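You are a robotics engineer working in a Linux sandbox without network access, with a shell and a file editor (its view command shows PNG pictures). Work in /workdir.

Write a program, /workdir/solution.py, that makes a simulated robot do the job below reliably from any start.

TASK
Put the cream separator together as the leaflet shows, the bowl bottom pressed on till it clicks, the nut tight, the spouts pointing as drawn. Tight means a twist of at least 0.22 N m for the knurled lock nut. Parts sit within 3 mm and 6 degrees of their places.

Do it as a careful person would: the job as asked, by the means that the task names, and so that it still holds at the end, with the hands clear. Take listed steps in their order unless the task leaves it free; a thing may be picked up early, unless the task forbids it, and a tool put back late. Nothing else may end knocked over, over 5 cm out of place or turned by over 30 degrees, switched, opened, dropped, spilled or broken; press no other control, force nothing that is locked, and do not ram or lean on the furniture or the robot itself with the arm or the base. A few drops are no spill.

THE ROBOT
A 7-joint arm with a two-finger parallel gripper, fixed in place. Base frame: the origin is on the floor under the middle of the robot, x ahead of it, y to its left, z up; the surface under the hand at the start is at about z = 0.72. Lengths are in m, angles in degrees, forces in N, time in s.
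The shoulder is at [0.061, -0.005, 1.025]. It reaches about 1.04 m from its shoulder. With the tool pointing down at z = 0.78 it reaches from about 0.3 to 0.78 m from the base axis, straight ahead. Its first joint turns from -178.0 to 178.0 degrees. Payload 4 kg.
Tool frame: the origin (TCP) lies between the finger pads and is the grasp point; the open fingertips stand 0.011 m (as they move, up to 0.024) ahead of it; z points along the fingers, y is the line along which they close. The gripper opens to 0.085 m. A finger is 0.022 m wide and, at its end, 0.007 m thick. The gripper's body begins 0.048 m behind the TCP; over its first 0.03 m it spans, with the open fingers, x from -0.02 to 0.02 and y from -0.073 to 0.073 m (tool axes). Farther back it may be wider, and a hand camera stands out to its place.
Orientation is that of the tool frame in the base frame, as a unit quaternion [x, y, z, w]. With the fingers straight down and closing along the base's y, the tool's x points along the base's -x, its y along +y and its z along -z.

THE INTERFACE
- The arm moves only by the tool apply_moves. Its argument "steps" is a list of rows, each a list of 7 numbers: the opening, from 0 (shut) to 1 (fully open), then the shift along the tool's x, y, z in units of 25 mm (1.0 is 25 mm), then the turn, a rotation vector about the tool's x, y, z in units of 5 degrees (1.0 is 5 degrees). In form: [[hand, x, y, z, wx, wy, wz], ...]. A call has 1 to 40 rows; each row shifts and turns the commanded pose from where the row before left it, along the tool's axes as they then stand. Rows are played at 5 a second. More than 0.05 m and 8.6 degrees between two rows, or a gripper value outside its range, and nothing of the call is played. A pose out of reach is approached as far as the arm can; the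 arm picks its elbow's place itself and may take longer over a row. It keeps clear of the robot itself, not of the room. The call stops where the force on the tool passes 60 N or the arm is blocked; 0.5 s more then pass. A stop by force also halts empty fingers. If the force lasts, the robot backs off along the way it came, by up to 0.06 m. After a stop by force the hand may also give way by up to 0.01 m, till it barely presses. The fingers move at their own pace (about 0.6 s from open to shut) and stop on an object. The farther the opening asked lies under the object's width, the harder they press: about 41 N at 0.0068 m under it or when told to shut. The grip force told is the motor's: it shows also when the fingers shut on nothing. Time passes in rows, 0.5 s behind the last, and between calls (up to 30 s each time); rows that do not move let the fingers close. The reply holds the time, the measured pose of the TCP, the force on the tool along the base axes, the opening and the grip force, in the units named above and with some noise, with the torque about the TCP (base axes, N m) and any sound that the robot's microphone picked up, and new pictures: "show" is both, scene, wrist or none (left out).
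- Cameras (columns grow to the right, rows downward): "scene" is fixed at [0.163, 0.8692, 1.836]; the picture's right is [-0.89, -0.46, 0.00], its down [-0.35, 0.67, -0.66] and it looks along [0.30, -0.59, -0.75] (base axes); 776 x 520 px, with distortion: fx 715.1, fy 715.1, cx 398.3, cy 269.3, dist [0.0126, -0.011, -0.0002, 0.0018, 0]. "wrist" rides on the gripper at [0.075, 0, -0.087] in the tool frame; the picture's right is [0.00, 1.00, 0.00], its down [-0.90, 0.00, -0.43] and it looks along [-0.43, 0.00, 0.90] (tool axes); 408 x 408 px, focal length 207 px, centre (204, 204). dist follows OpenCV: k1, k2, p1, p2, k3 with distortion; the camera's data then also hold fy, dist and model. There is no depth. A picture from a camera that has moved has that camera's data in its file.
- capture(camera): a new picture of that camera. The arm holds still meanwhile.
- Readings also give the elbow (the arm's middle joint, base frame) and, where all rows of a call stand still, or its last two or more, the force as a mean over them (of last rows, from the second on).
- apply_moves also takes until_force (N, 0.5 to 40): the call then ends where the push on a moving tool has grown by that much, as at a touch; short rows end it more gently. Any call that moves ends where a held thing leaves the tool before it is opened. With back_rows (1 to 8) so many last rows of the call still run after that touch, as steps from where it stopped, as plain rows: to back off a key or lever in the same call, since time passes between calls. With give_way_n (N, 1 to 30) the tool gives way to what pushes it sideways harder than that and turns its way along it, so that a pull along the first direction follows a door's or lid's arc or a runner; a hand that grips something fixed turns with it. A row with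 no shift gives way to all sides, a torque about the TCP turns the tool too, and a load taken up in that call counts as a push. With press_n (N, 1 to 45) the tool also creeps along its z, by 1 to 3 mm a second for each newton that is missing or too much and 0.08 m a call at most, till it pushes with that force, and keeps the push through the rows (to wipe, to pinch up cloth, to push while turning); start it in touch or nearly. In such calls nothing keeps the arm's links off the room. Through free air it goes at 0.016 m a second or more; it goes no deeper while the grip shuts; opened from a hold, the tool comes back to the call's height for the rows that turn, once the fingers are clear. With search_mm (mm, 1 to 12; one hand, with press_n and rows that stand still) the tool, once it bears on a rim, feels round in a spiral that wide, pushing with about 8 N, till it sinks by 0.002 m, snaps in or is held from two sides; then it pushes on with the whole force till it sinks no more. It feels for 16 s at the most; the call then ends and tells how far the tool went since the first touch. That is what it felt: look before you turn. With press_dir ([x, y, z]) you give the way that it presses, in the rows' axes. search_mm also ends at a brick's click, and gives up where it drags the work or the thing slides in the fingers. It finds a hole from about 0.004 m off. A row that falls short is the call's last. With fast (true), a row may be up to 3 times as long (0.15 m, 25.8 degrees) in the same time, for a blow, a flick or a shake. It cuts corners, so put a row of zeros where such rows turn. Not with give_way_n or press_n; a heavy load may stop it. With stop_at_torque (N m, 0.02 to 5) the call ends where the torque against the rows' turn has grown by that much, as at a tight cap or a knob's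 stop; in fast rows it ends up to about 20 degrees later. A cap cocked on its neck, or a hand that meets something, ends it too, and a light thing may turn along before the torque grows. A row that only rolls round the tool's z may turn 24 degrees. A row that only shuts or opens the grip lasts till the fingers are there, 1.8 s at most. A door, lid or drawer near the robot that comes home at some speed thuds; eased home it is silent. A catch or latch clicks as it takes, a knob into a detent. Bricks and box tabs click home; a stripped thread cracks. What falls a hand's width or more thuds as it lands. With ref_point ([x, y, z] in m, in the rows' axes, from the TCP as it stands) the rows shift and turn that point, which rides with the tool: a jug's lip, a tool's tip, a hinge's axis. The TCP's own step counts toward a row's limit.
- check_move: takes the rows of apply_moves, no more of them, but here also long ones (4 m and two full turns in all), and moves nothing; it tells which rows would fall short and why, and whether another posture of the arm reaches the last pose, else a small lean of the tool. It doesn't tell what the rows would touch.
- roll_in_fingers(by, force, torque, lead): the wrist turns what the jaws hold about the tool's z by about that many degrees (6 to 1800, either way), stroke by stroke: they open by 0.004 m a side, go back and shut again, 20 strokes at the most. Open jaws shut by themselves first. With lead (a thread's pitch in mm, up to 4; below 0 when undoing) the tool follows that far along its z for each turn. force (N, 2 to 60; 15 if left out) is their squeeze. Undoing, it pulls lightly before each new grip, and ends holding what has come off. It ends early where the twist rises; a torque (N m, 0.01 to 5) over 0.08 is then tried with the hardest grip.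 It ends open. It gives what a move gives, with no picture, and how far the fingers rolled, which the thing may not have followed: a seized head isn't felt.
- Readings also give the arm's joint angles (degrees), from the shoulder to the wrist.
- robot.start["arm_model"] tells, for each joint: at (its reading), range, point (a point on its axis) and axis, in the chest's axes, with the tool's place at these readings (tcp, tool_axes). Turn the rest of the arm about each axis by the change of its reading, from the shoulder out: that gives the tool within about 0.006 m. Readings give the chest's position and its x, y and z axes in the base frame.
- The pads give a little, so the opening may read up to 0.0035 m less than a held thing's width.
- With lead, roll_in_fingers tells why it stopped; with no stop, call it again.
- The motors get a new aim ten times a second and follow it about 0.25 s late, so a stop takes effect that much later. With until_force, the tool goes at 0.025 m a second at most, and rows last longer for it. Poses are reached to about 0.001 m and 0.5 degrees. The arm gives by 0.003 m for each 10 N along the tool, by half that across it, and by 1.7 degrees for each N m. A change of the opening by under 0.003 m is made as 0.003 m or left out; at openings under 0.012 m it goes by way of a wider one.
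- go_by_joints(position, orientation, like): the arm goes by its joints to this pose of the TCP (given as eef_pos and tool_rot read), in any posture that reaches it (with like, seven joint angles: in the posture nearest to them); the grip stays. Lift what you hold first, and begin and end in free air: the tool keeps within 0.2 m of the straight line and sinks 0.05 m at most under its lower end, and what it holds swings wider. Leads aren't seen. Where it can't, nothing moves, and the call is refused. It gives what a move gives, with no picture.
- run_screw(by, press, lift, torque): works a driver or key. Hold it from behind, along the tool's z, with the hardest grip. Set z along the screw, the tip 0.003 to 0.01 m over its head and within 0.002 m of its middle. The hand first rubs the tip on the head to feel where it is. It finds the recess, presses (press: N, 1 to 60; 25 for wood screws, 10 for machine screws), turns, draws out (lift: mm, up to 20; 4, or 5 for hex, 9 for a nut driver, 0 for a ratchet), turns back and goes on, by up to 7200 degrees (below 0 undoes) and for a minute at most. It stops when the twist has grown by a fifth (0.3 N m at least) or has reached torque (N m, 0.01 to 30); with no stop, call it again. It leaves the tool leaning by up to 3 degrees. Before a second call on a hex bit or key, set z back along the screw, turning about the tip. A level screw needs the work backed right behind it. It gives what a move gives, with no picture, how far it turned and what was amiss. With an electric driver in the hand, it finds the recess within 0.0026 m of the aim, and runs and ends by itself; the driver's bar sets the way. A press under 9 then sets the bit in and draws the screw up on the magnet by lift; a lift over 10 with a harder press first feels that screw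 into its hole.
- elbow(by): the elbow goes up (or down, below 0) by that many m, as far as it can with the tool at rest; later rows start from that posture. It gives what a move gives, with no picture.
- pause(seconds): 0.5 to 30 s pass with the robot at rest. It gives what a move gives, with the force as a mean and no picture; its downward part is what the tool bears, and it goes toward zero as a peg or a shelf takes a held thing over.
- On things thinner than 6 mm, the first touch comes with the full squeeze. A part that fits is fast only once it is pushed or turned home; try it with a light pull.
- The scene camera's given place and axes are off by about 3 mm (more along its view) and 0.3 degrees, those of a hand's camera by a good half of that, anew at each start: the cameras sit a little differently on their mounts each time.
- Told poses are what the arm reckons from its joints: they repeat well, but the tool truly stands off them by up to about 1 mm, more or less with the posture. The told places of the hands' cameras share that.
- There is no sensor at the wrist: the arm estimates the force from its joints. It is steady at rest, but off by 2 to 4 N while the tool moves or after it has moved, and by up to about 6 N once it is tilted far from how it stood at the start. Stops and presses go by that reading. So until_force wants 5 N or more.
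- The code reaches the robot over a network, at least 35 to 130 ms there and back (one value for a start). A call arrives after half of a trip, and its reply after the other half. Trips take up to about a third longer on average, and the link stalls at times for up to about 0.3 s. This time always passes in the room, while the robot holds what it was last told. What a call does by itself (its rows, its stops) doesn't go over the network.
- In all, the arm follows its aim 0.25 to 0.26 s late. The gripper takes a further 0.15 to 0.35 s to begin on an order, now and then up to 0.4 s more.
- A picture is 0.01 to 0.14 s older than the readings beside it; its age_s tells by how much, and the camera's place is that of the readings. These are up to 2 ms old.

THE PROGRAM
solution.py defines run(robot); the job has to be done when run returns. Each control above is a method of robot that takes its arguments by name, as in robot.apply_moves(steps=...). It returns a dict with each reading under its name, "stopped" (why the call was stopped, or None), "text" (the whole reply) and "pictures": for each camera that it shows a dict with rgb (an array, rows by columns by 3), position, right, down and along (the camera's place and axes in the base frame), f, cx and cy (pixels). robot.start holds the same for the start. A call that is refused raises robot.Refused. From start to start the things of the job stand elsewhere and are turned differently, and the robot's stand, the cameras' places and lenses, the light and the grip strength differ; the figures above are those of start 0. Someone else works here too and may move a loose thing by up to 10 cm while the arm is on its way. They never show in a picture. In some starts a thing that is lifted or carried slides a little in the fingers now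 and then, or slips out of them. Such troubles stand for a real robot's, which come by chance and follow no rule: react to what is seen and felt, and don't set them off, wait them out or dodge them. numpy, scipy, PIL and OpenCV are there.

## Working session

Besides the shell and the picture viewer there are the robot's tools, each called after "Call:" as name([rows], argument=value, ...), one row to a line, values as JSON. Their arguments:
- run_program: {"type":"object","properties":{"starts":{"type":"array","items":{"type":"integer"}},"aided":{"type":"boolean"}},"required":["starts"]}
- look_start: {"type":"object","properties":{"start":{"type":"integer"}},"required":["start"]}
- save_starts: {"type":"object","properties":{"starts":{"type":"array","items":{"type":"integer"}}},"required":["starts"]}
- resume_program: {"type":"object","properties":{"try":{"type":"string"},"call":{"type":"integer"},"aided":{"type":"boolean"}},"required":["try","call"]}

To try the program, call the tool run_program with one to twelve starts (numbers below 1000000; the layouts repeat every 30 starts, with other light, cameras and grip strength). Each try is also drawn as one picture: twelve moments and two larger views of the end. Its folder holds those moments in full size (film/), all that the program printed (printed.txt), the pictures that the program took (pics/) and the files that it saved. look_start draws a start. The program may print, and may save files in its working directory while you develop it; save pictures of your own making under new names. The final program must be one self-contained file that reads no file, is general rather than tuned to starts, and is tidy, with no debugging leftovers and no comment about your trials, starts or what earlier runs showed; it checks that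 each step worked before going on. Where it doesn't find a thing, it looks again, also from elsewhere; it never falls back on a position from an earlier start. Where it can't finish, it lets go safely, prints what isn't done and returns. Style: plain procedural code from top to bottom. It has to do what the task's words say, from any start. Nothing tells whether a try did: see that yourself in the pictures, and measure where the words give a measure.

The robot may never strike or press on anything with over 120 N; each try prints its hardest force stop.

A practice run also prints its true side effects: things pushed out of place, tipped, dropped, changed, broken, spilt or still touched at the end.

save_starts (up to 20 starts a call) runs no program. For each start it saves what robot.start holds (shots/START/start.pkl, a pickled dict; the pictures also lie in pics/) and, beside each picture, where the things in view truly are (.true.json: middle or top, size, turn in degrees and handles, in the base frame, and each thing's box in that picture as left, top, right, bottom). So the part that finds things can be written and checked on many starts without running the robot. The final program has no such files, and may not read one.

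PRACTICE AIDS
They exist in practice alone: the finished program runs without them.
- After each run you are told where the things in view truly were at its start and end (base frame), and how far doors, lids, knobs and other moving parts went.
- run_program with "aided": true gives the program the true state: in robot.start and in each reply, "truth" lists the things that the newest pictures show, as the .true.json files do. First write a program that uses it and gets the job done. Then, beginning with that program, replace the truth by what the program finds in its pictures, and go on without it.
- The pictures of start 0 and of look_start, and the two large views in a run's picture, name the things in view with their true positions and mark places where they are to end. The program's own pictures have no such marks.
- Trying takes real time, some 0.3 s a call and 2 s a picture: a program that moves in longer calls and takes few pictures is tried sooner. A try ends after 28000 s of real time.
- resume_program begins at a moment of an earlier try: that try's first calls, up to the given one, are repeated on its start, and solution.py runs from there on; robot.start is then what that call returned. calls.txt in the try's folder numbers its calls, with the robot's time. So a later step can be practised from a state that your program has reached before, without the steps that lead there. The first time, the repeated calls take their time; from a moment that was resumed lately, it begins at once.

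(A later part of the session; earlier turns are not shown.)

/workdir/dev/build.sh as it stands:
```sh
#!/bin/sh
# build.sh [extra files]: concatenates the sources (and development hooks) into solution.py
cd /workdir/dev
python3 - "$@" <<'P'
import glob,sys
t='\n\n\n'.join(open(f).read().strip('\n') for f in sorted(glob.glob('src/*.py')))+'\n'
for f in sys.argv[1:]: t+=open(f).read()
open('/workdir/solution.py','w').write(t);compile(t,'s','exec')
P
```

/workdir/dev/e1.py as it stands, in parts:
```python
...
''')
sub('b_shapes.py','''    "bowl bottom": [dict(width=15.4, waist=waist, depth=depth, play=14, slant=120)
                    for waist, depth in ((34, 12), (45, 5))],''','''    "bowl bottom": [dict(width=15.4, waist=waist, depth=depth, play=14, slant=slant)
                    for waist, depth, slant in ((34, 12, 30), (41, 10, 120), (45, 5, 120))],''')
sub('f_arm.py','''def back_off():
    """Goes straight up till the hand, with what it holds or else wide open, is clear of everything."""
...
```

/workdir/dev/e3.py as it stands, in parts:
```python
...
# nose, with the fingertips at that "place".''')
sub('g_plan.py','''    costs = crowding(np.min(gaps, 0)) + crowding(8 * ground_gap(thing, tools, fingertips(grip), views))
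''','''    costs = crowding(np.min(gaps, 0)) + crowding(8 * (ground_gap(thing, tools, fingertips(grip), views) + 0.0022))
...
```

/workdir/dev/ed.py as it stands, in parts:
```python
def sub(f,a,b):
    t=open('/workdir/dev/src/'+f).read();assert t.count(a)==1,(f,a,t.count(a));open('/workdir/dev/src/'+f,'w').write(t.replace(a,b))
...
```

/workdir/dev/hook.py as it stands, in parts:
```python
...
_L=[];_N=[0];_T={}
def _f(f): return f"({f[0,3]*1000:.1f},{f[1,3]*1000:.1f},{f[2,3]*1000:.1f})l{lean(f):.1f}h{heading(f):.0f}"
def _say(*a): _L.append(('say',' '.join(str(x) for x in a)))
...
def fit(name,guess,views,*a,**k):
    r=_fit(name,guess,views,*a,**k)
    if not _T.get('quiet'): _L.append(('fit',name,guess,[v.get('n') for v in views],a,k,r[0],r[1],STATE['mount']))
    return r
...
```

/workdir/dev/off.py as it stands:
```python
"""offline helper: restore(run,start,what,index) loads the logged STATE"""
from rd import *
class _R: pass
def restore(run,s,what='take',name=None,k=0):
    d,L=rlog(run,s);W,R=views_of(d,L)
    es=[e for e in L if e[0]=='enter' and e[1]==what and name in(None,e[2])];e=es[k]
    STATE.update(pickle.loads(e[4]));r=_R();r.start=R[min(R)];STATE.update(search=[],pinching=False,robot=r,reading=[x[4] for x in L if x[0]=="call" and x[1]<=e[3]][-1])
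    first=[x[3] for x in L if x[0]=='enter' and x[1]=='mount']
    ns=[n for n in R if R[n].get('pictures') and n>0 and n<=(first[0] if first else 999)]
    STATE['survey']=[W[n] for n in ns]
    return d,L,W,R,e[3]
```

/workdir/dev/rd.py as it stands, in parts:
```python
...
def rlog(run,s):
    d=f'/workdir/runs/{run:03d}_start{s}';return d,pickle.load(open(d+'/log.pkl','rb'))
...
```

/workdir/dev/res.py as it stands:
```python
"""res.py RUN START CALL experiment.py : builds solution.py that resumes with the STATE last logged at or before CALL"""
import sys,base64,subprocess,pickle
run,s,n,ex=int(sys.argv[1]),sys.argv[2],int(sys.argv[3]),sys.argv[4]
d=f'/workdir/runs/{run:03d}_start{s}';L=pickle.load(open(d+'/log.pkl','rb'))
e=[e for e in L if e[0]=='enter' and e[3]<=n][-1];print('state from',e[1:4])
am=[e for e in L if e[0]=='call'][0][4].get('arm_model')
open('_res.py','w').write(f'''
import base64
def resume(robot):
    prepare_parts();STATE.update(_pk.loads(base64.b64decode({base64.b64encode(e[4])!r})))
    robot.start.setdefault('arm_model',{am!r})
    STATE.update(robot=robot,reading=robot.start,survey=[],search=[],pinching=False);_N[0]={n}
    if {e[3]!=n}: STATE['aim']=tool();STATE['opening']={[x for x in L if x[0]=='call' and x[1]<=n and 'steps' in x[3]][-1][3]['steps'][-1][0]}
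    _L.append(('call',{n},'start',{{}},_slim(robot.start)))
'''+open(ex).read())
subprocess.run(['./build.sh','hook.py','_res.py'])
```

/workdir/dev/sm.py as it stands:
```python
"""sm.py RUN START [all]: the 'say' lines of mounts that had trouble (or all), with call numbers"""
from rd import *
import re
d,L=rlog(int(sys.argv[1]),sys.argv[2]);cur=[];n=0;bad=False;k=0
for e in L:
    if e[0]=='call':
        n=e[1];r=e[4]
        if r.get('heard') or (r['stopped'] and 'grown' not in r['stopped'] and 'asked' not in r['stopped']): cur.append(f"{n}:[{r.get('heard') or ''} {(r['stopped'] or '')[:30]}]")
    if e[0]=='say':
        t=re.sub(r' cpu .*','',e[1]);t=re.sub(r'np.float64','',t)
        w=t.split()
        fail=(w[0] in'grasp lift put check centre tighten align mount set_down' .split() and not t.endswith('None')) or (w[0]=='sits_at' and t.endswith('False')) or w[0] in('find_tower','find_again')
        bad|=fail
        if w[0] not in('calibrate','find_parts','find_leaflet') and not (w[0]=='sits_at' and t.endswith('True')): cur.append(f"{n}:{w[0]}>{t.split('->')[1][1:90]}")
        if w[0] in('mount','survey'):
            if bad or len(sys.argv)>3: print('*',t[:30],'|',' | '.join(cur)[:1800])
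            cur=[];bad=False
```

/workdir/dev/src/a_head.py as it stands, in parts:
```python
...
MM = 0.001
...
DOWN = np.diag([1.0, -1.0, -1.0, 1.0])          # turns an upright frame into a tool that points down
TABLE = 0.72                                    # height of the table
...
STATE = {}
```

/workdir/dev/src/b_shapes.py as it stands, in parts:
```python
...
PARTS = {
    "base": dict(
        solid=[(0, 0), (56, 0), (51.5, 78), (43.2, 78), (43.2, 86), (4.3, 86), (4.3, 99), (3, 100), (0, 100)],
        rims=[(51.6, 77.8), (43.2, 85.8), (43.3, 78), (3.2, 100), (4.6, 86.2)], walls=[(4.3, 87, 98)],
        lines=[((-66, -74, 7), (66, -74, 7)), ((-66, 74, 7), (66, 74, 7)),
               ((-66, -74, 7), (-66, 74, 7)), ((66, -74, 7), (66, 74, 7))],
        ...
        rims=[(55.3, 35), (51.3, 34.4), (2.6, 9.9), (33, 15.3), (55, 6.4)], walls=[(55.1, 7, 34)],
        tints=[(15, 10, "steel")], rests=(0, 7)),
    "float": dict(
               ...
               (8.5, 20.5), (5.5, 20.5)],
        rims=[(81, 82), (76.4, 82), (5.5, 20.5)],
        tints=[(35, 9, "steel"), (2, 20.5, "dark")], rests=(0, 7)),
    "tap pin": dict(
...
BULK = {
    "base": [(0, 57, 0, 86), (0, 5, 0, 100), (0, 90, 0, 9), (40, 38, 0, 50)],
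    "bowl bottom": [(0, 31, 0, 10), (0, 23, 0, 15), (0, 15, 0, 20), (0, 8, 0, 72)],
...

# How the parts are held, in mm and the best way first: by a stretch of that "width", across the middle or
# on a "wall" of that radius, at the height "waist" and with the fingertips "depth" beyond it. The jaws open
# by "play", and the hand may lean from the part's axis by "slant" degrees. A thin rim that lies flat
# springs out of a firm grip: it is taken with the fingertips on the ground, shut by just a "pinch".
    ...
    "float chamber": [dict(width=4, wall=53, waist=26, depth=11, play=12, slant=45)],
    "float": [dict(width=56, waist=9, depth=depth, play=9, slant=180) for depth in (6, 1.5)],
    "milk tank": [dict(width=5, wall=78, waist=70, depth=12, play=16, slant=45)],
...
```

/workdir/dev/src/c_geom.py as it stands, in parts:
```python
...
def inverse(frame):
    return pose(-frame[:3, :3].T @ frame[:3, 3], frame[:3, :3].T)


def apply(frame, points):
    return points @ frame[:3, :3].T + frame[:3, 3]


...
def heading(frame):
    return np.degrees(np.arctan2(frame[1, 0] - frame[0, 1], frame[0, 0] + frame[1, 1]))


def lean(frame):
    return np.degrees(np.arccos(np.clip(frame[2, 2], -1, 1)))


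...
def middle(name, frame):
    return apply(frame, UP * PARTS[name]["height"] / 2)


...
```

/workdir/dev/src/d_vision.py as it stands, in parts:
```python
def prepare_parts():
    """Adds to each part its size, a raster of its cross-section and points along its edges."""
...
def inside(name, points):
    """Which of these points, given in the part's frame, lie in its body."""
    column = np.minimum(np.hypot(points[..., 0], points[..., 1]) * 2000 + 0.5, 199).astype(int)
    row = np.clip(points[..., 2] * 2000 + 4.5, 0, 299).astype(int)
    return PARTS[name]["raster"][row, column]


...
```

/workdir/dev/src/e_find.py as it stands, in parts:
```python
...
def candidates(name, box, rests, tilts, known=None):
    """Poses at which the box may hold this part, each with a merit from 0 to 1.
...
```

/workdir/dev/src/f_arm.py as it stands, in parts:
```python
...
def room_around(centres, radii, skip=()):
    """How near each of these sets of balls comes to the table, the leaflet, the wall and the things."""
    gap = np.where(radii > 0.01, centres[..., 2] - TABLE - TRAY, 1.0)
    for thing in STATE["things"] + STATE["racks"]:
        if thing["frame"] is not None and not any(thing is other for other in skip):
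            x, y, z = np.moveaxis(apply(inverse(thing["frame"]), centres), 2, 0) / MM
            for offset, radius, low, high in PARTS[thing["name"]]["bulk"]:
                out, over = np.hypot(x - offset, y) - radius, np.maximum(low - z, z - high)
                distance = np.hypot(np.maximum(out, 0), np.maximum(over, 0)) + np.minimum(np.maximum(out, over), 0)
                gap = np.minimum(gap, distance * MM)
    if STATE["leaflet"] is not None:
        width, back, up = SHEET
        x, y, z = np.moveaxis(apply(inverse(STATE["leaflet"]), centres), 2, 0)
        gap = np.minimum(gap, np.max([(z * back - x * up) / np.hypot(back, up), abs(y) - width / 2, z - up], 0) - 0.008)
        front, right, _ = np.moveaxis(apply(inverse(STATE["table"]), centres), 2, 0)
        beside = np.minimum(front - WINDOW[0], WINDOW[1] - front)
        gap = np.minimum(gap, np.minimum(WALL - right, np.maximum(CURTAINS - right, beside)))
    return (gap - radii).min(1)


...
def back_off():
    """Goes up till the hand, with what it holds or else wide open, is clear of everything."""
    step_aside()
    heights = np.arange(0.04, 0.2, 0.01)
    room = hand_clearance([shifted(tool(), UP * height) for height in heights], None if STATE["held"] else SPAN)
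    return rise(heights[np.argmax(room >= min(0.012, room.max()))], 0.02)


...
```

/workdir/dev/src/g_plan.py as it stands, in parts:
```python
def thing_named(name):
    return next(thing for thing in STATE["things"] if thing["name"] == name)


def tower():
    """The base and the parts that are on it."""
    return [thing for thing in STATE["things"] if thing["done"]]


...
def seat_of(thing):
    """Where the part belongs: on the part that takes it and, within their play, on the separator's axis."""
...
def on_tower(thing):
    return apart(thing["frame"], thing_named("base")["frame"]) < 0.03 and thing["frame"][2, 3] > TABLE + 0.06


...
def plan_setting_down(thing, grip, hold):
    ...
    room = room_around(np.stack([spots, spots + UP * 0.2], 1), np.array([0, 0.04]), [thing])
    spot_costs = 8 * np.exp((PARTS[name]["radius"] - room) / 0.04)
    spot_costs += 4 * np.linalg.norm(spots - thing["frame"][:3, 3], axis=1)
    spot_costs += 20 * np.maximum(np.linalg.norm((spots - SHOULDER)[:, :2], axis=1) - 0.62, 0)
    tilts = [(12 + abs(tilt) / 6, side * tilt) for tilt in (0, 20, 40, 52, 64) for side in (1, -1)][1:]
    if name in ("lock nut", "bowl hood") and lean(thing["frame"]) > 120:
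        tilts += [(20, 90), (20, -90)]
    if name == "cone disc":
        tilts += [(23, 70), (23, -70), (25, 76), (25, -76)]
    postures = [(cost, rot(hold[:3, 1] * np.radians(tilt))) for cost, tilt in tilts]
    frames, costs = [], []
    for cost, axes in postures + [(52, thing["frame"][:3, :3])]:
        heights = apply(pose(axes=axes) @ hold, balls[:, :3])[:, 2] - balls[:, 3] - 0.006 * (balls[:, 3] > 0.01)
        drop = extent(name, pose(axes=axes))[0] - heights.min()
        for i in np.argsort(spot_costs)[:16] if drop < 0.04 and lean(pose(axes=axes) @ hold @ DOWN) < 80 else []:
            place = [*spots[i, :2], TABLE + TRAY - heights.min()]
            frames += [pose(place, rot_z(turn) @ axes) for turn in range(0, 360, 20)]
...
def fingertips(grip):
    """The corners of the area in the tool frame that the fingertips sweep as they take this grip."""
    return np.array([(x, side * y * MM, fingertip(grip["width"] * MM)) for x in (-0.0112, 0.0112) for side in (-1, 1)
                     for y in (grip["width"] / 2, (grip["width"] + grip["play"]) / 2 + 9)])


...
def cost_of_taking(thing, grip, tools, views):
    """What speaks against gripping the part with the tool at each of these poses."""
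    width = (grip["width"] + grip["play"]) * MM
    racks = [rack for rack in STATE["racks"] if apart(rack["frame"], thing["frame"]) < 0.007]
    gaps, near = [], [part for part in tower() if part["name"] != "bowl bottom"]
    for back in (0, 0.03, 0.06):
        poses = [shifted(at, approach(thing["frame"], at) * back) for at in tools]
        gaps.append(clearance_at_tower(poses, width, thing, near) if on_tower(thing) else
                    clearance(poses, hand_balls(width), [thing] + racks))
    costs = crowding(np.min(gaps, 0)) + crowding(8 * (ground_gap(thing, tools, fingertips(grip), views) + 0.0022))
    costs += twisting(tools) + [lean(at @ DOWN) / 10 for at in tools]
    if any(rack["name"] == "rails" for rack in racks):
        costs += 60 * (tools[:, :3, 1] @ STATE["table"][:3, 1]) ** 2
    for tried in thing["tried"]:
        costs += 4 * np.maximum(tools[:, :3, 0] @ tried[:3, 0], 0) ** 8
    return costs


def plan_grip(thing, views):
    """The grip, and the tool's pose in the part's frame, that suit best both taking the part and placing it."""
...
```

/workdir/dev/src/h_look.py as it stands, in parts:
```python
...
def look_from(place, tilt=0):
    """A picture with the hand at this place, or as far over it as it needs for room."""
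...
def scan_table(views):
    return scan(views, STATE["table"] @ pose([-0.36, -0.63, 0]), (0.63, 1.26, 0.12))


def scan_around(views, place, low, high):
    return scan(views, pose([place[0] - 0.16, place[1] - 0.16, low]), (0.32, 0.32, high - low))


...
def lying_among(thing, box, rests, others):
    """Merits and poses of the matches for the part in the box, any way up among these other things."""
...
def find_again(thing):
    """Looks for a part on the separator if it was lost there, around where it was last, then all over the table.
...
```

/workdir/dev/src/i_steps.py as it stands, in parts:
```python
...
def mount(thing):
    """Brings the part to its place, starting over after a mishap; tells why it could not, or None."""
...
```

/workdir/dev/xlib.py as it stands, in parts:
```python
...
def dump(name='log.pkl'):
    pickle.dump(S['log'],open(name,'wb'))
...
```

View /workdir/dev/m1.png

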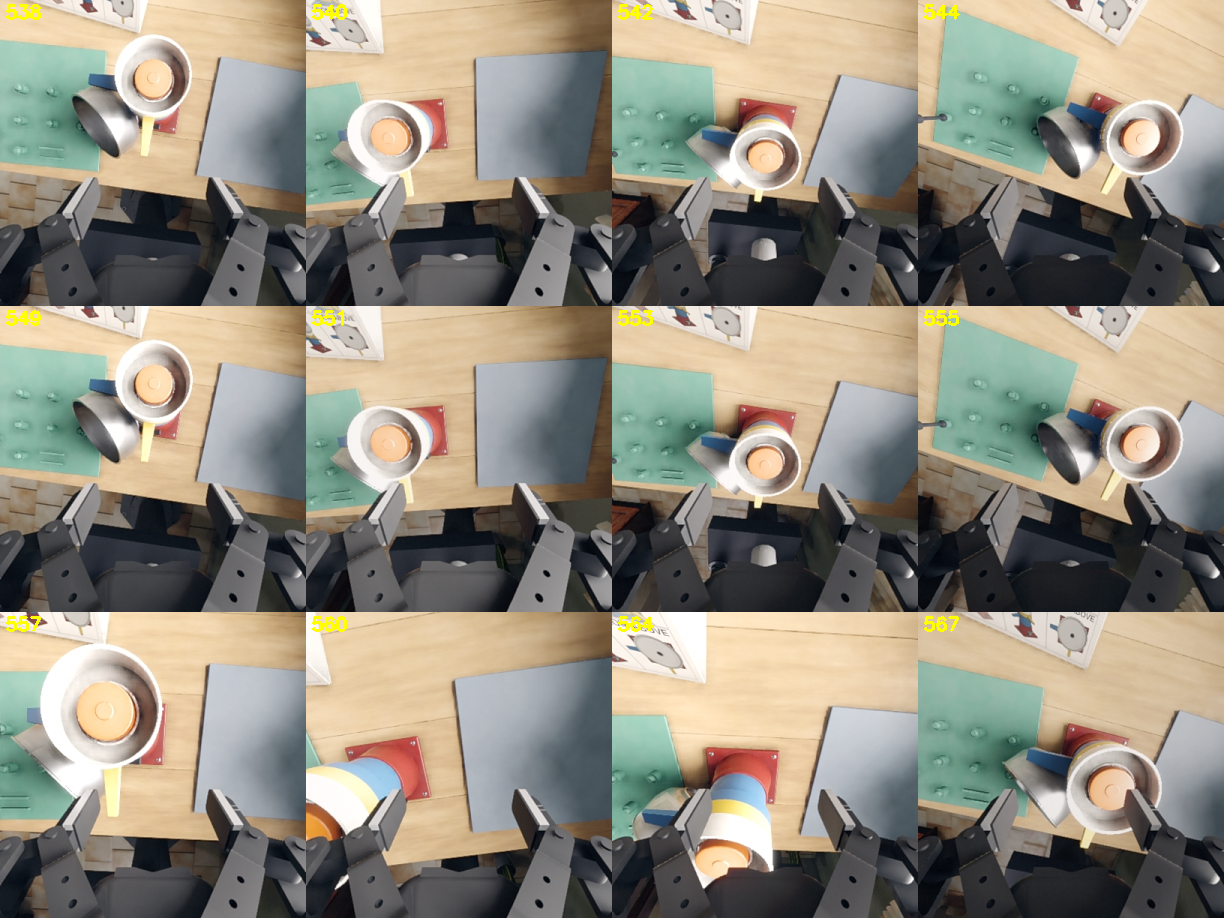

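```bash
cd /workdir/dev; cp -r src src_v7; cat ed.py; python3 - <<'P'
from ed import *
sub('g_plan.py','tilts += [(23, 70), (23, -70), (25, 76), (25, -76)]','tilts += [(25, 70), (25, -70), (32, 76), (32, -76)]')
sub('b_shapes.py','"base": [(0, 57, 0, 86), (0, 5, 0, 100), (0, 90, 0, 9), (40, 38, 0, 50)],','"base": [(0, 57, 0, 86), (0, 5, 0, 100), (40, 38, 0, 50)],')
sub('b_shapes.py','''

# How the parts are held''','''
PLATE = (0.066, 0.074, 0.008)                   # how far the base's plate reaches ahead, to the sides and up

# How the parts are held''')
sub('f_arm.py','''                out, over = np.hypot(x - offset, y) - radius, np.maximum(low - z, z - high)
                distance = np.hypot(np.maximum(out, 0), np.maximum(over, 0)) + np.minimum(np.maximum(out, over), 0)
                gap = np.minimum(gap, distance * MM)
''','''                out, over = np.hypot(x - offset, y) - radius, np.maximum(low - z, z - high)
                distance = np.hypot(np.maximum(out, 0), np.maximum(over, 0)) + np.minimum(np.maximum(out, over), 0)
                gap = np.minimum(gap, distance * MM)
            if thing["name"] == "base":
                gap = np.minimum(gap, (abs(np.dstack([x, y, z])) * MM - PLATE).max(2))
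''')
sub('g_plan.py','''    if any(rack["name"] == "rails" for rack in racks):
''','''    swept = np.linspace(fingertips(grip)[::2], fingertips(grip)[1::2], 7)
    for part in near if on_tower(thing) else []:
        costs += [60 * inside(part["name"], apply(inverse(part["frame"]) @ at, swept)).any() for at in tools]
    if any(rack["name"] == "rails" for rack in racks):
''')
sub('b_shapes.py','''    "float": [dict(width=56, waist=9, depth=depth, play=9, slant=180) for depth in (6, 1.5)],''','''    "float": [dict(width=56, waist=9, depth=depth, play=play, slant=180) for depth, play in ((6, 9), (1.5, 9), (6, 4))],''')
P
./build.sh; python3 sm.py 43 8 | tail -1 | tr '|' '\n' | cut -c1-150 | head -24;  python3 sm.py 43 5 | tail -1 | tr '|' '\n' | cut -c1-150 | head -24; cat rd.py | head -20
```

```text
def sub(f,a,b):
    t=open('/workdir/dev/src/'+f).read();assert t.count(a)==1,(f,a,t.count(a));open('/workdir/dev/src/'+f,'w').write(t.replace(a,b))
def between(f,a,b,new):
    t=open('/workdir/dev/src/'+f).read();i=t.index(a);j=t.index(b,i) if b else len(t);open('/workdir/dev/src/'+f,'w').write(t[:i]+new+t[j:])
* mount float -> None 
 556:turned_to_mark>('(529.3,65.2,798.3)l0.3h90', (90.0), (0.71)) 
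 558:turned_to_mark>('(529.7,65.7,867.5)l0.6h-178', (-178.3), (0.79)) 
 558:plan_grip>w56 d6 (-0.4,-0.5,22.7)l0.0h-130 
 561:plan_grip>w56 d6 (-0.0,-0.0,22.7)l0.0h-130 
 566:grasp>None 
 569:lift>None 
 573:dropped>(506.9,59.6,957.5)l0.1h144 0.16 
 575:put>dropped (practice) 
 586:candidates>[(0.26, '(528.5,65.1,890.0)l0.7h0')] 
 594:candidates>[(0.27, '(528.6,64.8,889.9)l0.9h-0')] 
 594:find_tower>False 
 602:sits_at>False 
 602:candidates>[(0.8, '(508.2,56.4,905.6)l0.6h-0')] 
 602:candidates>[] 
 602:candidates>[(0.37, '(508.0,56.0,933.5)l179.5h-102')] 
 610:find_again>True 
 610:plan_grip>w56 d6 (0.1,-0.0,22.7)l0.0h-10 
 613:plan_grip>w56 d6 (0.3,-0.1,22.7)l0.0h-10 
 618:grasp>the fingers met something 
 618:put>the fingers met something 
 628:candidates>[(0.29, '(528.6,65.0,890.0)l0.6h0')] 
 636:candidates>[(0.3, '(528.5,64.8,889.7)l0.8h-0')] 
 636:find_tower>False 
* mount cone disc -> None 
 102:plan_grip>w50 d8 (0.0,0.0,13.9)l0.0h-150 
 106:plan_grip>w50 d8 (0.0,0.0,13.9)l0.0h-150 
 111:grasp>None 
 114:lift>None 
 118:dropped>(560.0,-33.9,911.2)l0.1h147 0.19 
 120:put>dropped (practice) 
 131:candidates>[(0.5, '(579.0,-34.2,720.2)l1.1h-180')] 
 131:find_tower>True 
 147:candidates>[(0.77, '(486.9,-38.0,730.2)l2.0h-0'), (0.3, '(649.9,-151.4,736.3)l61.6h3'), (0.28, '(627 
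 147:candidates>[(0.32, '(494.8,-30.0,748.5)l59.7h0'), (0.3, '(695.2,-176.1,747.1)l90.2h-1'), (0.28, '(64 
 147:candidates>[(0.68, '(487.0,-38.0,732.2)l179.0h-138'), (0.61, '(671.1,138.8,741.3)l147.6h-3'), (0.32, 
 155:find_again>True 
 155:plan_grip>None 
 155:grasp>there is no way to grip it 
 155:put>there is no way to grip it 
 156:make_room>None 
 164:candidates>[(0.51, '(579.0,-34.4,720.2)l1.1h-180'), (0.25, '(578.4,-30.6,723.8)l10.4h179')] 
 164:find_tower>True 
 180:candidates>[(0.79, '(487.1,-38.0,729.8)l0.3h-0'), (0.3, '(411.7,-178.8,748.9)l54.1h2'), (0.28, '(430 
 180:candidates>[(0.35, '(417.3,-187.4,748.7)l61.3h3'), (0.35, '(615.1,-169.1,750.7)l96.6h4'), (0.28, '(5 
 180:candidates>[(0.71, '(487.1,-38.1,731.7)l178.8h-125')] 
 188:find_again>True 
 188:plan_grip>None 
"""rd.py RUN START [from-call [to-call]]: readable log"""
import sys,json,os
from vis import *
from PIL import Image
def rlog(run,s):
    d=f'/workdir/runs/{run:03d}_start{s}';return d,pickle.load(open(d+'/log.pkl','rb'))
def tl(r): return pose(r['eef_pos'],Rotation.from_quat(r['tool_rot']).as_matrix())
def views_of(d,L):
    fs=sorted(glob.glob(d+'/pics/*_wrist.png'));cs=[e for e in L if e[0]=='call' and e[4].get('pictures') and 'wrist' in e[4]['pictures'] and 'refused' not in (e[4]['stopped'] or '')]
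    class Lazy(dict):
        def __missing__(s,n):
            i=[e[1] for e in cs].index(n);r=cs[i][4];s[n]=make_view(dict(r['pictures']['wrist'],rgb=np.array(Image.open(fs[i]).convert('RGB'))),tl(r),r['width']);s[n]['n']=n;return s[n]
    return Lazy(),{e[1]:e[4] for e in cs}
def foot(t):
    n,f=tpose(t);return n,f
if __name__=='__main__':
    d,L=rlog(int(sys.argv[1]),sys.argv[2]);a=int(sys.argv[3]) if len(sys.argv)>3 else 0;b=int(sys.argv[4]) if len(sys.argv)>4 else 9999
    n=0;P={e[1]:e[4] for e in L if e[0]=='call'}
    for e in L:
        if e[0]=='call': n=e[1]
```

```bash
cd /workdir/dev; cat > t46.py <<'P'
from off import *
f=lambda f: f"({f[0,3]*1000:.1f},{f[1,3]*1000:.1f},{f[2,3]*1000:.1f})l{lean(f):.1f}h{heading(f):.0f}"
for s,name,call_ in((5,'cone disc',155),(8,'float',610)):
    d,L=rlog(43,s)
    es=[e for e in L if e[0]=='enter' and e[1]=='grasp' and e[2]==name];k=[e[3] for e in es].index(call_)
    d,L,W,R,n=restore(43,s,'grasp',name,k)
    STATE['search']=[W[m] for m in R if R[m].get('pictures') and n-17<m<n-8]
    th=[t for t in STATE['things'] if not t['done']][0];print(th['name'],f(th['frame']),[(t['centre'],t['tilt']) for t in R[n]['truth'] if t['name']==name and t['centre'][2]!=0.743])
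    g,h=plan_grip(th,STATE['survey']+3*STATE['search'])
    print(g,h is not None and f(th['frame']@h@DOWN))
P
python3 t46.py
```

```text
cone disc (486.8,-38.1,730.7)l180.0h-55 [([0.488, -0.039, 0.725], 180), ([0.58, -0.035, 0.825], 0)]
{'width': 50, 'waist': 1, 'depth': 8, 'play': 10, 'slant': 180} (484.8,-38.8,743.4)l30.0h-160
float (508.5,56.5,905.4)l0.5h-0 [([0.509, 0.056, 0.913], 0)]
{'width': 56, 'waist': 9, 'depth': 6, 'play': 9, 'slant': 180} (508.2,56.4,929.0)l20.5h20
```

```bash
cd /workdir/dev; cat x7.py | head -30; cat > t47.py <<'P'
from off import *
import multiprocessing as mp
f=lambda f: f"({f[0,3]*1000:.1f},{f[1,3]*1000:.1f},{f[2,3]*1000:.1f})l{lean(f):.1f}"
def one(s):
    d,L,W,R,n=restore(43,s,'mount',None,0)
    box=scan_table(STATE['survey']);out=[]
    for r in (15,42):
        PARTS['float chamber']['tints']=[(r,10,'steel')]
        c=sorted(candidates('float chamber',box,TABLE+np.array([0,7])*MM,(0,9,18)),key=lambda c:-c[0])
        out.append([(round(m,2),f(a)) for m,a in c[:3]])
    return s,out
with mp.Pool(4) as p:
    for s,o in p.imap(one,(0,1,2,3,4,5,7,8)): print(s,*o,sep='\n   ')
P
nproc; free -g | head -2; time python3 t47.py
```

```text
def tr_ring():
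    rise(0.06);travel(hand_over(seat_of(thing_named('rubber ring'))[:3,3]+UP*0.13));look()
    T={t['name']:t for t in STATE['reading']['truth']}
    r,b=T['rubber ring'],T['separator base']
    off=(np.array(r['centre'])-b['centre'])*[1,1,0]
    print('   ring off',round(np.linalg.norm(off)*1000,1),'tilt',r['tilt'],'z',r['centre'][2],'base',b['centre'])
    return off
def tongs(off,shut,out,up,to=0):
    seat=seat_of(thing_named('rubber ring'));way=off/np.linalg.norm(off)
    turn=(np.degrees(np.arctan2(way[1],way[0]))-bearing(seat)+90)%180-90
    flush=shifted(hand_over(seat[:3,3],0,turn),way*out+UP*(fingertip(shut)+0.0005))
    set_opening(0.075);travel(shifted(flush,off+UP*0.07))
    a=move(shifted(flush,off),0.003,until_force=7);set_opening(shut);w=STATE['reading']['width'];g=STATE['reading']['gripper_force']
    move(shifted(flush,off+UP*up),0.002);b=move(shifted(flush,UP*up+way*to),0.002,until_force=7)
    set_opening(0.075);print('tongs',shut,out,up,to,'w',w,g,a,b)
def pusher(off,width,rise_by):
    seat=seat_of(thing_named('rubber ring'));way=off/np.linalg.norm(off)
    turn=(np.degrees(np.arctan2(way[1],way[0]))-bearing(seat)+90)%180-90
    flush=shifted(hand_over(seat[:3,3],0,turn),way*(np.sqrt(0.0313**2-width**2/4)+0.0112)+UP*(fingertip(width)-0.009))
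    set_opening(width);travel(shifted(flush,off+way*0.004+UP*0.07));r=[]
    for step in (off+way*0.004,off-way*0.003,UP*rise_by): r.append(move(shifted(flush,step),0.002,until_force=7))
    move(shifted(STATE['aim'],way*0.01));print('pusher',width,rise_by,[bool(x) for x in r])
def run(robot):
    resume(robot)
    try:
        off=tr_ring()
        for f,a in VAR:
            if np.linalg.norm(off)<0.007:
                ang=np.random.uniform(0,7);w=np.array([np.cos(ang),np.sin(ang),0])
2
               total        used        free      shared  buff/cache   available
Mem:               3           0           3           0           0           3
0
   [(np.float64(0.75), '(664.1,-260.9,726.9)l0.3')]
   [(np.float64(0.75), '(664.1,-260.9,726.9)l0.3')]
1
   [(np.float64(0.8), '(683.5,-237.0,727.1)l0.4')]
   [(np.float64(0.8), '(683.5,-237.0,727.1)l0.4')]
2
   [(np.float64(0.75), '(612.0,-186.7,726.8)l0.1'), (np.float64(0.26), '(606.9,-165.2,716.9)l1.7')]
   [(np.float64(0.75), '(612.0,-186.7,726.8)l0.1'), (np.float64(0.26), '(606.9,-165.2,716.9)l1.7')]
3
   [(np.float64(0.8), '(759.6,-33.8,721.6)l0.4')]
   [(np.float64(0.8), '(759.6,-33.8,721.6)l0.4'), (np.float64(0.27), '(805.8,502.7,746.7)l20.1')]
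4
   [(np.float64(0.79), '(707.5,-59.1,727.0)l0.2')]
   [(np.float64(0.79), '(707.5,-59.1,727.0)l0.2')]
5
   [(np.float64(0.8), '(779.9,-152.2,720.7)l0.7')]
   [(np.float64(0.8), '(779.9,-152.2,720.7)l0.7'), (np.float64(0.26), '(829.5,382.8,740.3)l25.1')]
7
   [(np.float64(0.76), '(764.2,84.6,720.4)l0.3')]
   [(np.float64(0.76), '(764.2,84.6,720.4)l0.3')]
8
   [(np.float64(0.8), '(616.9,-116.6,728.0)l0.2')]
   [(np.float64(0.8), '(616.9,-116.6,728.0)l0.2')]
real	2m56.703s
user	5m47.149s
sys	0m1.867s
```

```bash
cd /workdir/dev; python3 - <<'P'
from ed import *
sub('b_shapes.py','tints=[(15, 10, "steel")]','tints=[(42, 10, "steel")]')
P
./build.sh; cat > t48.py <<'P'
from off import *
f=lambda f: f"({f[0,3]*1000:.1f},{f[1,3]*1000:.1f},{f[2,3]*1000:.1f})l{lean(f):.1f}"
d,L,W,R,n=restore(43,3,'find_again','milk tank',0)
old=thing_named('float chamber')['frame']
V=[W[m] for m in (576,578,580,582)]
box=scan_around(V,old[:3,3],old[2,3],old[2,3]+0.045)
print([(round(m,2),f(a)) for m,a in candidates('float chamber',box,(old[2,3],)*2,(0,))])
th=thing_named('milk tank');th['frame']=None
sets=[[e[1] for e in L if e[0]=='call' and e[4].get('pictures') and a<=e[1]<=b] for a,b in ((538,544),(592,598),(617,623))]
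for var in (0,1):
    if var:
        PARTS['milk tank'].update(walls=[(75.6,27,47),(78.9,57,77)],rims=PARTS['milk tank']['rims']+[(74,22)]);prepare_parts()
    for ns,place in zip(sets,((0.47,0.155,0.72),(0.59,-0.14,0.72),(0.6,-0.228,0.72))):
        V=[W[m] for m in ns];box=scan_around(V,np.array(place),TABLE,TABLE+0.14)
        c=sorted(lying_among(th,box,(TABLE,TABLE+0.033),STATE['things']),key=lambda c:-c[0])
        print(var,ns,[(round(m,2),f(a),np.round(middle('milk tank',a),3).tolist()) for m,a in c[:2]])
P
time python3 t48.py
```

```text
[(np.float64(0.68), '(532.1,63.7,890.3)l0.2')]
0 [538, 540, 542, 544] [(np.float64(0.65), '(404.8,162.1,798.7)l70.6', [0.366, 0.162, 0.812]), (np.float64(0.56), '(403.5,135.3,795.3)l70.6', [0.365, 0.136, 0.809])]
0 [592, 594, 596, 598] [(np.float64(0.65), '(583.8,-159.0,812.4)l100.4', [0.585, -0.119, 0.805]), (np.float64(0.65), '(526.6,-154.4,828.0)l100.4', [0.528, -0.114, 0.821])]
0 [617, 619, 621, 623] [(np.float64(0.75), '(559.6,-181.8,791.1)l82.6', [0.561, -0.141, 0.796]), (np.float64(0.67), '(592.8,-182.6,789.2)l82.6', [0.594, -0.142, 0.794])]
1 [538, 540, 542, 544] [(np.float64(0.37), '(523.1,95.0,810.3)l96.8', [0.564, 0.095, 0.805]), (np.float64(0.33), '(502.9,128.8,786.7)l58.3', [0.478, 0.153, 0.808])]
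1 [592, 594, 596, 598] [(np.float64(0.37), '(603.0,-211.4,810.1)l94.9', [0.644, -0.213, 0.807]), (np.float64(0.35), '(492.8,-175.0,795.3)l86.3', [0.494, -0.134, 0.798])]
1 [617, 619, 621, 623] [(np.float64(0.42), '(560.4,-181.9,791.4)l82.6', [0.562, -0.141, 0.797]), (np.float64(0.39), '(545.8,-181.2,789.8)l82.5', [0.547, -0.141, 0.795])]
real	1m39.316s
user	2m24.723s
sys	0m0.244s
```

```bash
cd /workdir/dev; cat > t49.py <<'P'
from off import *
import copy
f=lambda f: f"({f[0,3]*1000:.1f},{f[1,3]*1000:.1f},{f[2,3]*1000:.1f})l{lean(f):.1f}"
T=PARTS['milk tank'];r0=list(T['rims'])
for s in (4,3):
    d,L,W,R,n=restore(43,s,'mount','milk tank',0)
    es=[e for e in L if e[0]=='fit' and e[1]=='milk tank' and e[3][0]<(533 if s==3 else 9999)]
    for e in es:
        STATE['mount']=e[8];out=[]
        for var in (0,1,2):
            T.update(walls=[(75.6,27,47),(78.9,57,77)] if var else [],rims=r0+[(74,22)]*(var==2));prepare_parts()
            fr,sc,_=fit(e[1],e[2],[W[m] for m in e[3]],*e[4],**e[5]);out.append(f'{f(fr)} {sc:.2f}')
        print(s,e[3],*out,sep=' | ')
P
python3 t49.py
```

```text
4 | [797] | (723.0,-312.8,726.1)l7.4 0.85 | (723.0,-312.8,726.1)l7.4 0.85 | (723.1,-313.1,725.8)l7.2 0.80
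4 | [797] | (723.5,-314.6,726.8)l0.2 0.44 | (723.5,-314.6,726.8)l0.2 0.44 | (723.5,-314.6,726.8)l0.2 0.44
4 | [797] | (723.1,-312.9,726.1)l7.4 0.85 | (723.1,-312.9,726.1)l7.4 0.85 | (723.1,-313.1,725.9)l7.2 0.80
4 | [797] | (723.5,-314.6,726.8)l0.2 0.44 | (723.5,-314.6,726.8)l0.2 0.44 | (723.5,-314.6,726.8)l0.2 0.44
4 | [799] | (722.9,-312.6,726.4)l7.5 0.80 | (722.9,-312.6,726.4)l7.5 0.80 | (722.9,-312.7,726.4)l7.5 0.71
4 | [799] | (722.8,-319.6,726.9)l0.0 0.30 | (722.8,-319.6,726.9)l0.0 0.30 | (722.8,-319.6,726.9)l0.0 0.30
4 | [797, 799] | (723.0,-312.7,726.3)l7.4 0.82 | (723.0,-312.7,726.3)l7.4 0.82 | (723.0,-312.8,726.2)l7.4 0.76
4 | [797, 799] | (722.8,-319.3,726.8)l0.1 0.29 | (722.8,-319.3,726.8)l0.1 0.29 | (722.8,-319.3,726.8)l0.1 0.29
4 | [805] | (724.2,-314.7,795.5)l7.5 0.61 | (724.2,-314.7,795.5)l7.5 0.61 | (724.1,-314.7,795.4)l7.5 0.49
4 | [805] | (723.0,-316.6,796.6)l6.5 0.72 | (723.0,-316.6,796.6)l6.5 0.72 | (723.1,-316.7,796.6)l6.4 0.58
4 | [805] | (726.8,-315.2,795.3)l7.2 0.64 | (723.9,-314.1,795.2)l7.9 0.61 | (724.3,-311.9,793.7)l9.3 0.54
4 | [808] | (608.9,37.0,959.8)l0.2 0.65 | (608.9,37.0,959.8)l0.2 0.65 | (609.0,37.0,959.8)l0.2 0.53
4 | [808] | (609.2,37.0,959.9)l0.2 0.65 | (609.2,37.0,959.9)l0.2 0.65 | (609.7,36.9,960.0)l0.4 0.53
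4 | [808] | (612.9,37.5,958.2)l2.5 0.60 | (613.1,38.5,959.0)l2.8 0.57 | (609.9,43.3,955.1)l4.4 0.50
4 | [810] | (630.2,114.1,941.4)l0.2 0.63 | (630.2,114.1,941.4)l0.2 0.63 | (630.2,114.1,941.4)l0.2 0.50
4 | [810] | (630.4,114.1,941.3)l0.3 0.63 | (630.4,114.1,941.3)l0.3 0.63 | (631.0,118.5,939.1)l3.0 0.55
4 | [810] | (630.2,114.1,941.2)l0.2 0.64 | (630.2,114.1,941.2)l0.2 0.64 | (631.9,118.7,939.3)l3.3 0.54
4 | [817] | (630.8,115.8,917.9)l0.2 0.68 | (630.8,115.8,917.9)l0.2 0.68 | (630.8,115.7,917.8)l0.2 0.64
4 | [817] | (630.6,115.8,917.8)l0.3 0.68 | (630.6,115.8,917.8)l0.3 0.68 | (630.6,115.7,917.7)l0.4 0.64
4 | [817] | (630.7,115.8,917.8)l0.3 0.68 | (630.7,115.8,917.8)l0.3 0.68 | (630.7,115.6,917.7)l0.3 0.64
4 | [819] | (630.8,115.8,917.7)l0.3 0.70 | (630.8,115.8,917.7)l0.3 0.70 | (630.8,115.9,917.7)l0.3 0.68
4 | [819] | (630.4,114.6,919.2)l0.2 0.63 | (630.4,114.6,919.2)l0.2 0.63 | (630.4,114.6,919.2)l0.2 0.61
4 | [819] | (630.8,115.7,917.9)l0.2 0.70 | (630.8,115.7,917.9)l0.2 0.70 | (630.8,115.8,917.8)l0.3 0.68
4 | [819] | (630.4,114.6,919.2)l0.2 0.63 | (630.4,114.6,919.2)l0.2 0.63 | (630.4,114.6,919.2)l0.2 0.61
4 | [821] | (630.9,115.4,917.7)l0.1 0.61 | (630.9,115.4,917.7)l0.1 0.61 | (630.9,115.5,917.7)l0.1 0.54
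4 | [821] | (631.0,114.9,919.2)l0.2 0.41 | (631.0,114.9,919.2)l0.2 0.41 | (630.9,114.9,919.2)l0.2 0.36
4 | [819, 821] | (631.0,115.7,917.6)l0.2 0.66 | (631.0,115.7,917.6)l0.2 0.66 | (630.9,115.8,917.6)l0.3 0.62
4 | [819, 821] | (630.6,114.6,919.0)l0.3 0.58 | (630.6,114.6,919.0)l0.3 0.58 | (630.6,114.7,918.9)l0.3 0.55
4 | [831] | (631.2,112.2,917.8)l0.2 0.64 | (631.2,112.2,917.8)l0.2 0.64 | (631.2,112.2,917.7)l0.2 0.58
4 | [831] | (631.2,112.4,917.6)l0.3 0.64 | (631.2,112.4,917.6)l0.3 0.64 | (631.2,112.4,917.6)l0.3 0.58
4 | [831] | (631.3,112.3,917.6)l0.2 0.64 | (631.3,112.3,917.6)l0.2 0.64 | (631.4,112.4,917.6)l0.3 0.58
4 | [833] | (631.8,112.0,917.5)l0.3 0.76 | (631.8,112.0,917.5)l0.3 0.76 | (632.0,111.8,917.4)l0.4 0.76
4 | [833] | (630.8,112.8,919.1)l0.4 0.66 | (630.8,112.8,919.1)l0.4 0.66 | (630.8,112.7,919.0)l0.3 0.64
4 | [833] | (631.9,111.9,917.5)l0.3 0.76 | (631.9,111.9,917.5)l0.3 0.76 | (632.1,111.8,917.3)l0.4 0.76
4 | [833] | (630.8,112.8,919.1)l0.4 0.66 | (630.8,112.8,919.1)l0.4 0.66 | (630.8,112.7,919.0)l0.3 0.64
4 | [835] | (631.7,111.8,917.5)l0.2 0.67 | (631.7,111.8,917.5)l0.2 0.67 | (631.7,111.8,917.5)l0.2 0.59
4 | [835] | (631.5,113.1,919.2)l0.3 0.46 | (631.5,113.1,919.2)l0.3 0.46 | (631.5,113.1,919.2)l0.3 0.41
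4 | [833, 835] | (631.9,112.0,917.5)l0.2 0.72 | (631.9,112.0,917.5)l0.2 0.72 | (632.0,111.9,917.5)l0.3 0.68
4 | [833, 835] | (631.0,112.8,918.8)l0.4 0.64 | (631.0,112.8,918.8)l0.4 0.64 | (631.0,112.8,918.8)l0.4 0.60
4 | [845] | (628.7,113.4,917.9)l0.1 0.69 | (628.7,113.4,917.9)l0.1 0.69 | (628.7,113.3,917.8)l0.1 0.62
4 | [845] | (628.8,113.1,917.7)l0.2 0.69 | (628.8,113.1,917.7)l0.2 0.69 | (628.8,113.1,917.6)l0.2 0.62
4 | [845] | (628.7,112.9,917.6)l0.3 0.69 | (628.7,112.9,917.6)l0.3 0.69 | (628.7,112.9,917.6)l0.3 0.62
4 | [867] | (628.0,113.6,919.2)l0.0 0.66 | (628.0,113.6,919.2)l0.0 0.66 | (628.0,113.6,919.2)l0.0 0.66
3 | [519] | (618.2,-334.8,728.0)l0.2 0.79 | (618.2,-334.8,728.0)l0.2 0.79 | (618.3,-334.6,727.8)l0.4 0.77
3 | [519] | (618.4,-334.5,727.3)l0.3 0.76 | (618.4,-334.5,727.3)l0.3 0.76 | (618.4,-334.4,727.3)l0.3 0.75
3 | [519] | (618.3,-334.8,727.9)l0.3 0.79 | (618.3,-334.8,727.9)l0.3 0.79 | (618.3,-334.6,727.8)l0.4 0.77
3 | [519] | (618.4,-334.5,727.3)l0.3 0.76 | (618.4,-334.5,727.3)l0.3 0.76 | (618.4,-334.4,727.3)l0.3 0.75
3 | [521] | (618.3,-334.9,727.9)l0.1 0.79 | (618.3,-334.9,727.9)l0.1 0.79 | (618.3,-334.9,727.9)l0.1 0.69
3 | [521] | (618.3,-334.6,727.4)l0.3 0.75 | (618.3,-334.6,727.4)l0.3 0.75 | (618.3,-334.6,727.4)l0.3 0.65
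3 | [519, 521] | (618.3,-334.9,728.0)l0.1 0.79 | (618.3,-334.9,728.0)l0.1 0.79 | (618.3,-334.8,727.9)l0.2 0.73
3 | [519, 521] | (618.3,-334.5,727.5)l0.3 0.77 | (618.3,-334.5,727.5)l0.3 0.77 | (618.3,-334.5,727.5)l0.3 0.72
3 | [527] | (616.6,-335.9,796.6)l0.1 0.62 | (616.6,-336.0,796.6)l0.1 0.61 | (616.5,-336.5,796.7)l0.4 0.51
3 | [527] | (616.9,-336.2,796.7)l0.4 0.62 | (616.8,-336.4,796.8)l0.4 0.62 | (615.8,-337.5,795.9)l1.2 0.57
3 | [527] | (615.8,-336.4,796.6)l0.5 0.64 | (616.0,-336.4,796.5)l0.5 0.64 | (615.5,-337.6,795.9)l1.3 0.58
3 | [530] | (474.7,121.5,959.7)l0.2 0.64 | (474.7,121.5,959.7)l0.2 0.63 | (475.0,121.3,959.8)l0.4 0.52
3 | [530] | (474.5,121.2,959.7)l0.5 0.65 | (474.6,121.2,959.7)l0.5 0.64 | (475.3,119.9,958.7)l1.3 0.57
3 | [530] | (474.4,121.1,959.7)l0.6 0.65 | (475.2,119.9,958.7)l1.4 0.62 | (475.3,119.7,958.7)l1.4 0.58
3 | [35, 37, 39, 41] | (584.7,19.3,989.0)l83.8 0.00 | (584.7,19.3,989.0)l83.8 0.00 | (584.7,19.3,989.0)l83.8 0.00
```

```bash
cd /workdir/dev; python3 - <<'P'
from ed import *
sub('b_shapes.py','''        rims=[(81, 82), (76.4, 82), (5.5, 20.5)],
''','''        rims=[(81, 82), (76.4, 82), (5.5, 20.5)], walls=[(75.6, 27, 47), (78.9, 57, 77)],
''')
P
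cat > x8.py <<'P'

def run(robot):
    resume(robot)
    try:
        th=STATE['things'][len(tower())];STATE['held']=None
        _one=one_go
        def go(t):
            t['n']=t.get('n',0)+1
            if t['n']>5: raise SystemExit
            return _one(t)
        globals()['one_go']=go
        th['frame']=seat_of(th);back_off();find_again(th)
        print(mount(th));look_from([*seat_of(th)[:2,3]-[0.1,0],1.1])
    finally: _pk.dump(_L,open('log.pkl','wb'))
P
python3 res.py 43 8 575 x8.py
```

```text
state from ('lift', 'float', 566)
```

Call:
resume_program(try="043_start8", call=575, aided=true)

```text
start 8: the program ran to its end; ended at 1348 s after 60 calls; force stops 0; side effects: none; picture: runs/044_start8/film.png
truly, at the start (base frame, m): separator base middle [0.53, 0.065, 0.77], turned -90.0 degrees; rubber ring middle [0.383, 0.331, 0.737], turned -88.0 degrees; cone disc middle [0.38, 0.412, 0.743], turned -88.0 degrees; cone disc middle [0.467, 0.254, 0.743], turned -88.0 degrees; cone disc middle [0.464, 0.335, 0.743], turned -88.0 degrees; cone disc middle [0.461, 0.416, 0.743], turned -88.0 degrees; cone disc middle [0.549, 0.257, 0.743], turned -88.0 degrees; cone disc middle [0.546, 0.338, 0.743], turned -88.0 degrees; top disc middle [0.66, 0.453, 0.738], turned -130.0 degrees; bowl hood middle [0.37, 0.05, 0.743], turned 22.0 degrees; skim milk spout middle [0.445, -0.121, 0.765], turned -89.0 degrees; cream spout middle [0.418, -0.274, 0.741], turned -179.0 degrees; float chamber middle [0.618, -0.117, 0.744], turned -89.0 degrees; float middle [0.495, 0.519, 0.735], turned 89.0 degrees; milk tank middle [0.628, -0.311, 0.768], turned -171.0 degrees; tap pin middle [0.417, 0.485, 0.776], turned -88.0 degrees
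truly, at the end (base frame, m): separator base middle [0.53, 0.065, 0.77], turned -90.0 degrees; skim milk spout middle [0.53, 0.098, 0.836], turned 180.0 degrees; cream spout middle [0.495, 0.063, 0.882], turned -89.0 degrees; float chamber middle [0.527, 0.063, 0.907], turned -66.0 degrees; float middle [0.526, 0.063, 0.908], turned 29.0 degrees; milk tank middle [0.628, -0.311, 0.768], turned -171.0 degrees; tap pin middle [0.417, 0.485, 0.776], turned -88.0 degrees
None
```

```bash
cd /workdir/dev; cat tr.py; python3 - <<'P'
from rd import *
for run,a in((43,520),(44,0)):
    d,L=rlog(run,8);last=None
    for e in L:
        if e[0]=='say' and run==44 and e[1].split()[0] in('grasp','put','check','lift','find_tower','mount'): print('   ',e[1][:80])
        if e[0]=='call' and e[4].get('truth') and e[4].get('pictures') and (a<=e[1]<=(576 if run==43 else 9999)):
            T={t['name']:t['centre'] for t in e[4]['truth']};t=[T.get(n) for n in('separator base','cream spout','float chamber','float')]
            if t!=last and None not in t: print(run,e[1],t);last=t
P
```

```text
"""tr.py RUN START name [a b]: true poses of a part whenever they change, with the step at work"""
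from rd import *
d,L=rlog(int(sys.argv[1]),sys.argv[2]);last=None;ctx=''
a,b=(int(sys.argv[4]),int(sys.argv[5])) if len(sys.argv)>4 else (0,9999)
for e in L:
    if e[0]=='enter' and e[1]!='sits_at': ctx=f"{e[1]} {e[2]}"
    if e[0]=='call' and e[4].get('truth') and a<=e[1]<=b:
        v=[(t['centre'],t['tilt'],t.get('yaw')) for t in e[4]['truth'] if t['name']==sys.argv[3]]
        if v and v!=last: print(e[1],e[2][:5],ctx,*v,fmt(tl(e[4])@DOWN));last=v
43 524 [[0.53, 0.065, 0.77], [0.497, 0.064, 0.882], [0.618, -0.117, 0.744], [0.495, 0.519, 0.735]]
43 541 [[0.53, 0.065, 0.77], [0.497, 0.064, 0.882], [0.618, -0.117, 0.814], [0.495, 0.519, 0.735]]
43 544 [[0.53, 0.065, 0.77], [0.497, 0.064, 0.882], [0.494, 0.024, 0.949], [0.495, 0.519, 0.735]]
43 546 [[0.53, 0.065, 0.77], [0.497, 0.064, 0.882], [0.529, 0.065, 0.93], [0.495, 0.519, 0.735]]
43 553 [[0.53, 0.065, 0.77], [0.497, 0.064, 0.882], [0.53, 0.065, 0.907], [0.495, 0.519, 0.735]]
43 569 [[0.53, 0.065, 0.77], [0.497, 0.064, 0.882], [0.53, 0.065, 0.907], [0.496, 0.518, 0.805]]
43 572 [[0.53, 0.065, 0.77], [0.497, 0.064, 0.882], [0.53, 0.065, 0.907], [0.503, 0.059, 0.968]]
44 579 [[0.53, 0.065, 0.77], [0.497, 0.064, 0.882], [0.53, 0.065, 0.907], [0.513, 0.055, 0.913]]
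    find_tower  -> True cpu 2.4
    grasp float -> None cpu 2.9
44 612 [[0.53, 0.065, 0.77], [0.495, 0.063, 0.882], [0.527, 0.063, 0.907], [0.51, 0.052, 0.984]]
    lift float -> None cpu 0.1
44 614 [[0.53, 0.065, 0.77], [0.495, 0.063, 0.882], [0.527, 0.063, 0.907], [0.502, 0.061, 0.968]]
44 616 [[0.53, 0.065, 0.77], [0.495, 0.063, 0.882], [0.527, 0.063, 0.907], [0.402, 0.046, 1.051]]
44 618 [[0.53, 0.065, 0.77], [0.495, 0.063, 0.882], [0.527, 0.063, 0.907], [0.503, -0.04, 1.051]]
44 620 [[0.53, 0.065, 0.77], [0.495, 0.063, 0.882], [0.527, 0.063, 0.907], [0.565, 0.07, 1.052]]
44 622 [[0.53, 0.065, 0.77], [0.495, 0.063, 0.882], [0.527, 0.063, 0.907], [0.475, 0.158, 1.051]]
    find_tower  -> True cpu 2.0
44 624 [[0.53, 0.065, 0.77], [0.495, 0.063, 0.882], [0.527, 0.063, 0.907], [0.498, 0.059, 0.968]]
44 626 [[0.53, 0.065, 0.77], [0.495, 0.063, 0.882], [0.527, 0.063, 0.907], [0.525, 0.062, 0.948]]
    put float -> None cpu 5.5
44 633 [[0.53, 0.065, 0.77], [0.495, 0.063, 0.882], [0.527, 0.063, 0.907], [0.526, 0.063, 0.908]]
    check float -> None cpu 0.2
    mount float -> None cpu 5.6
```

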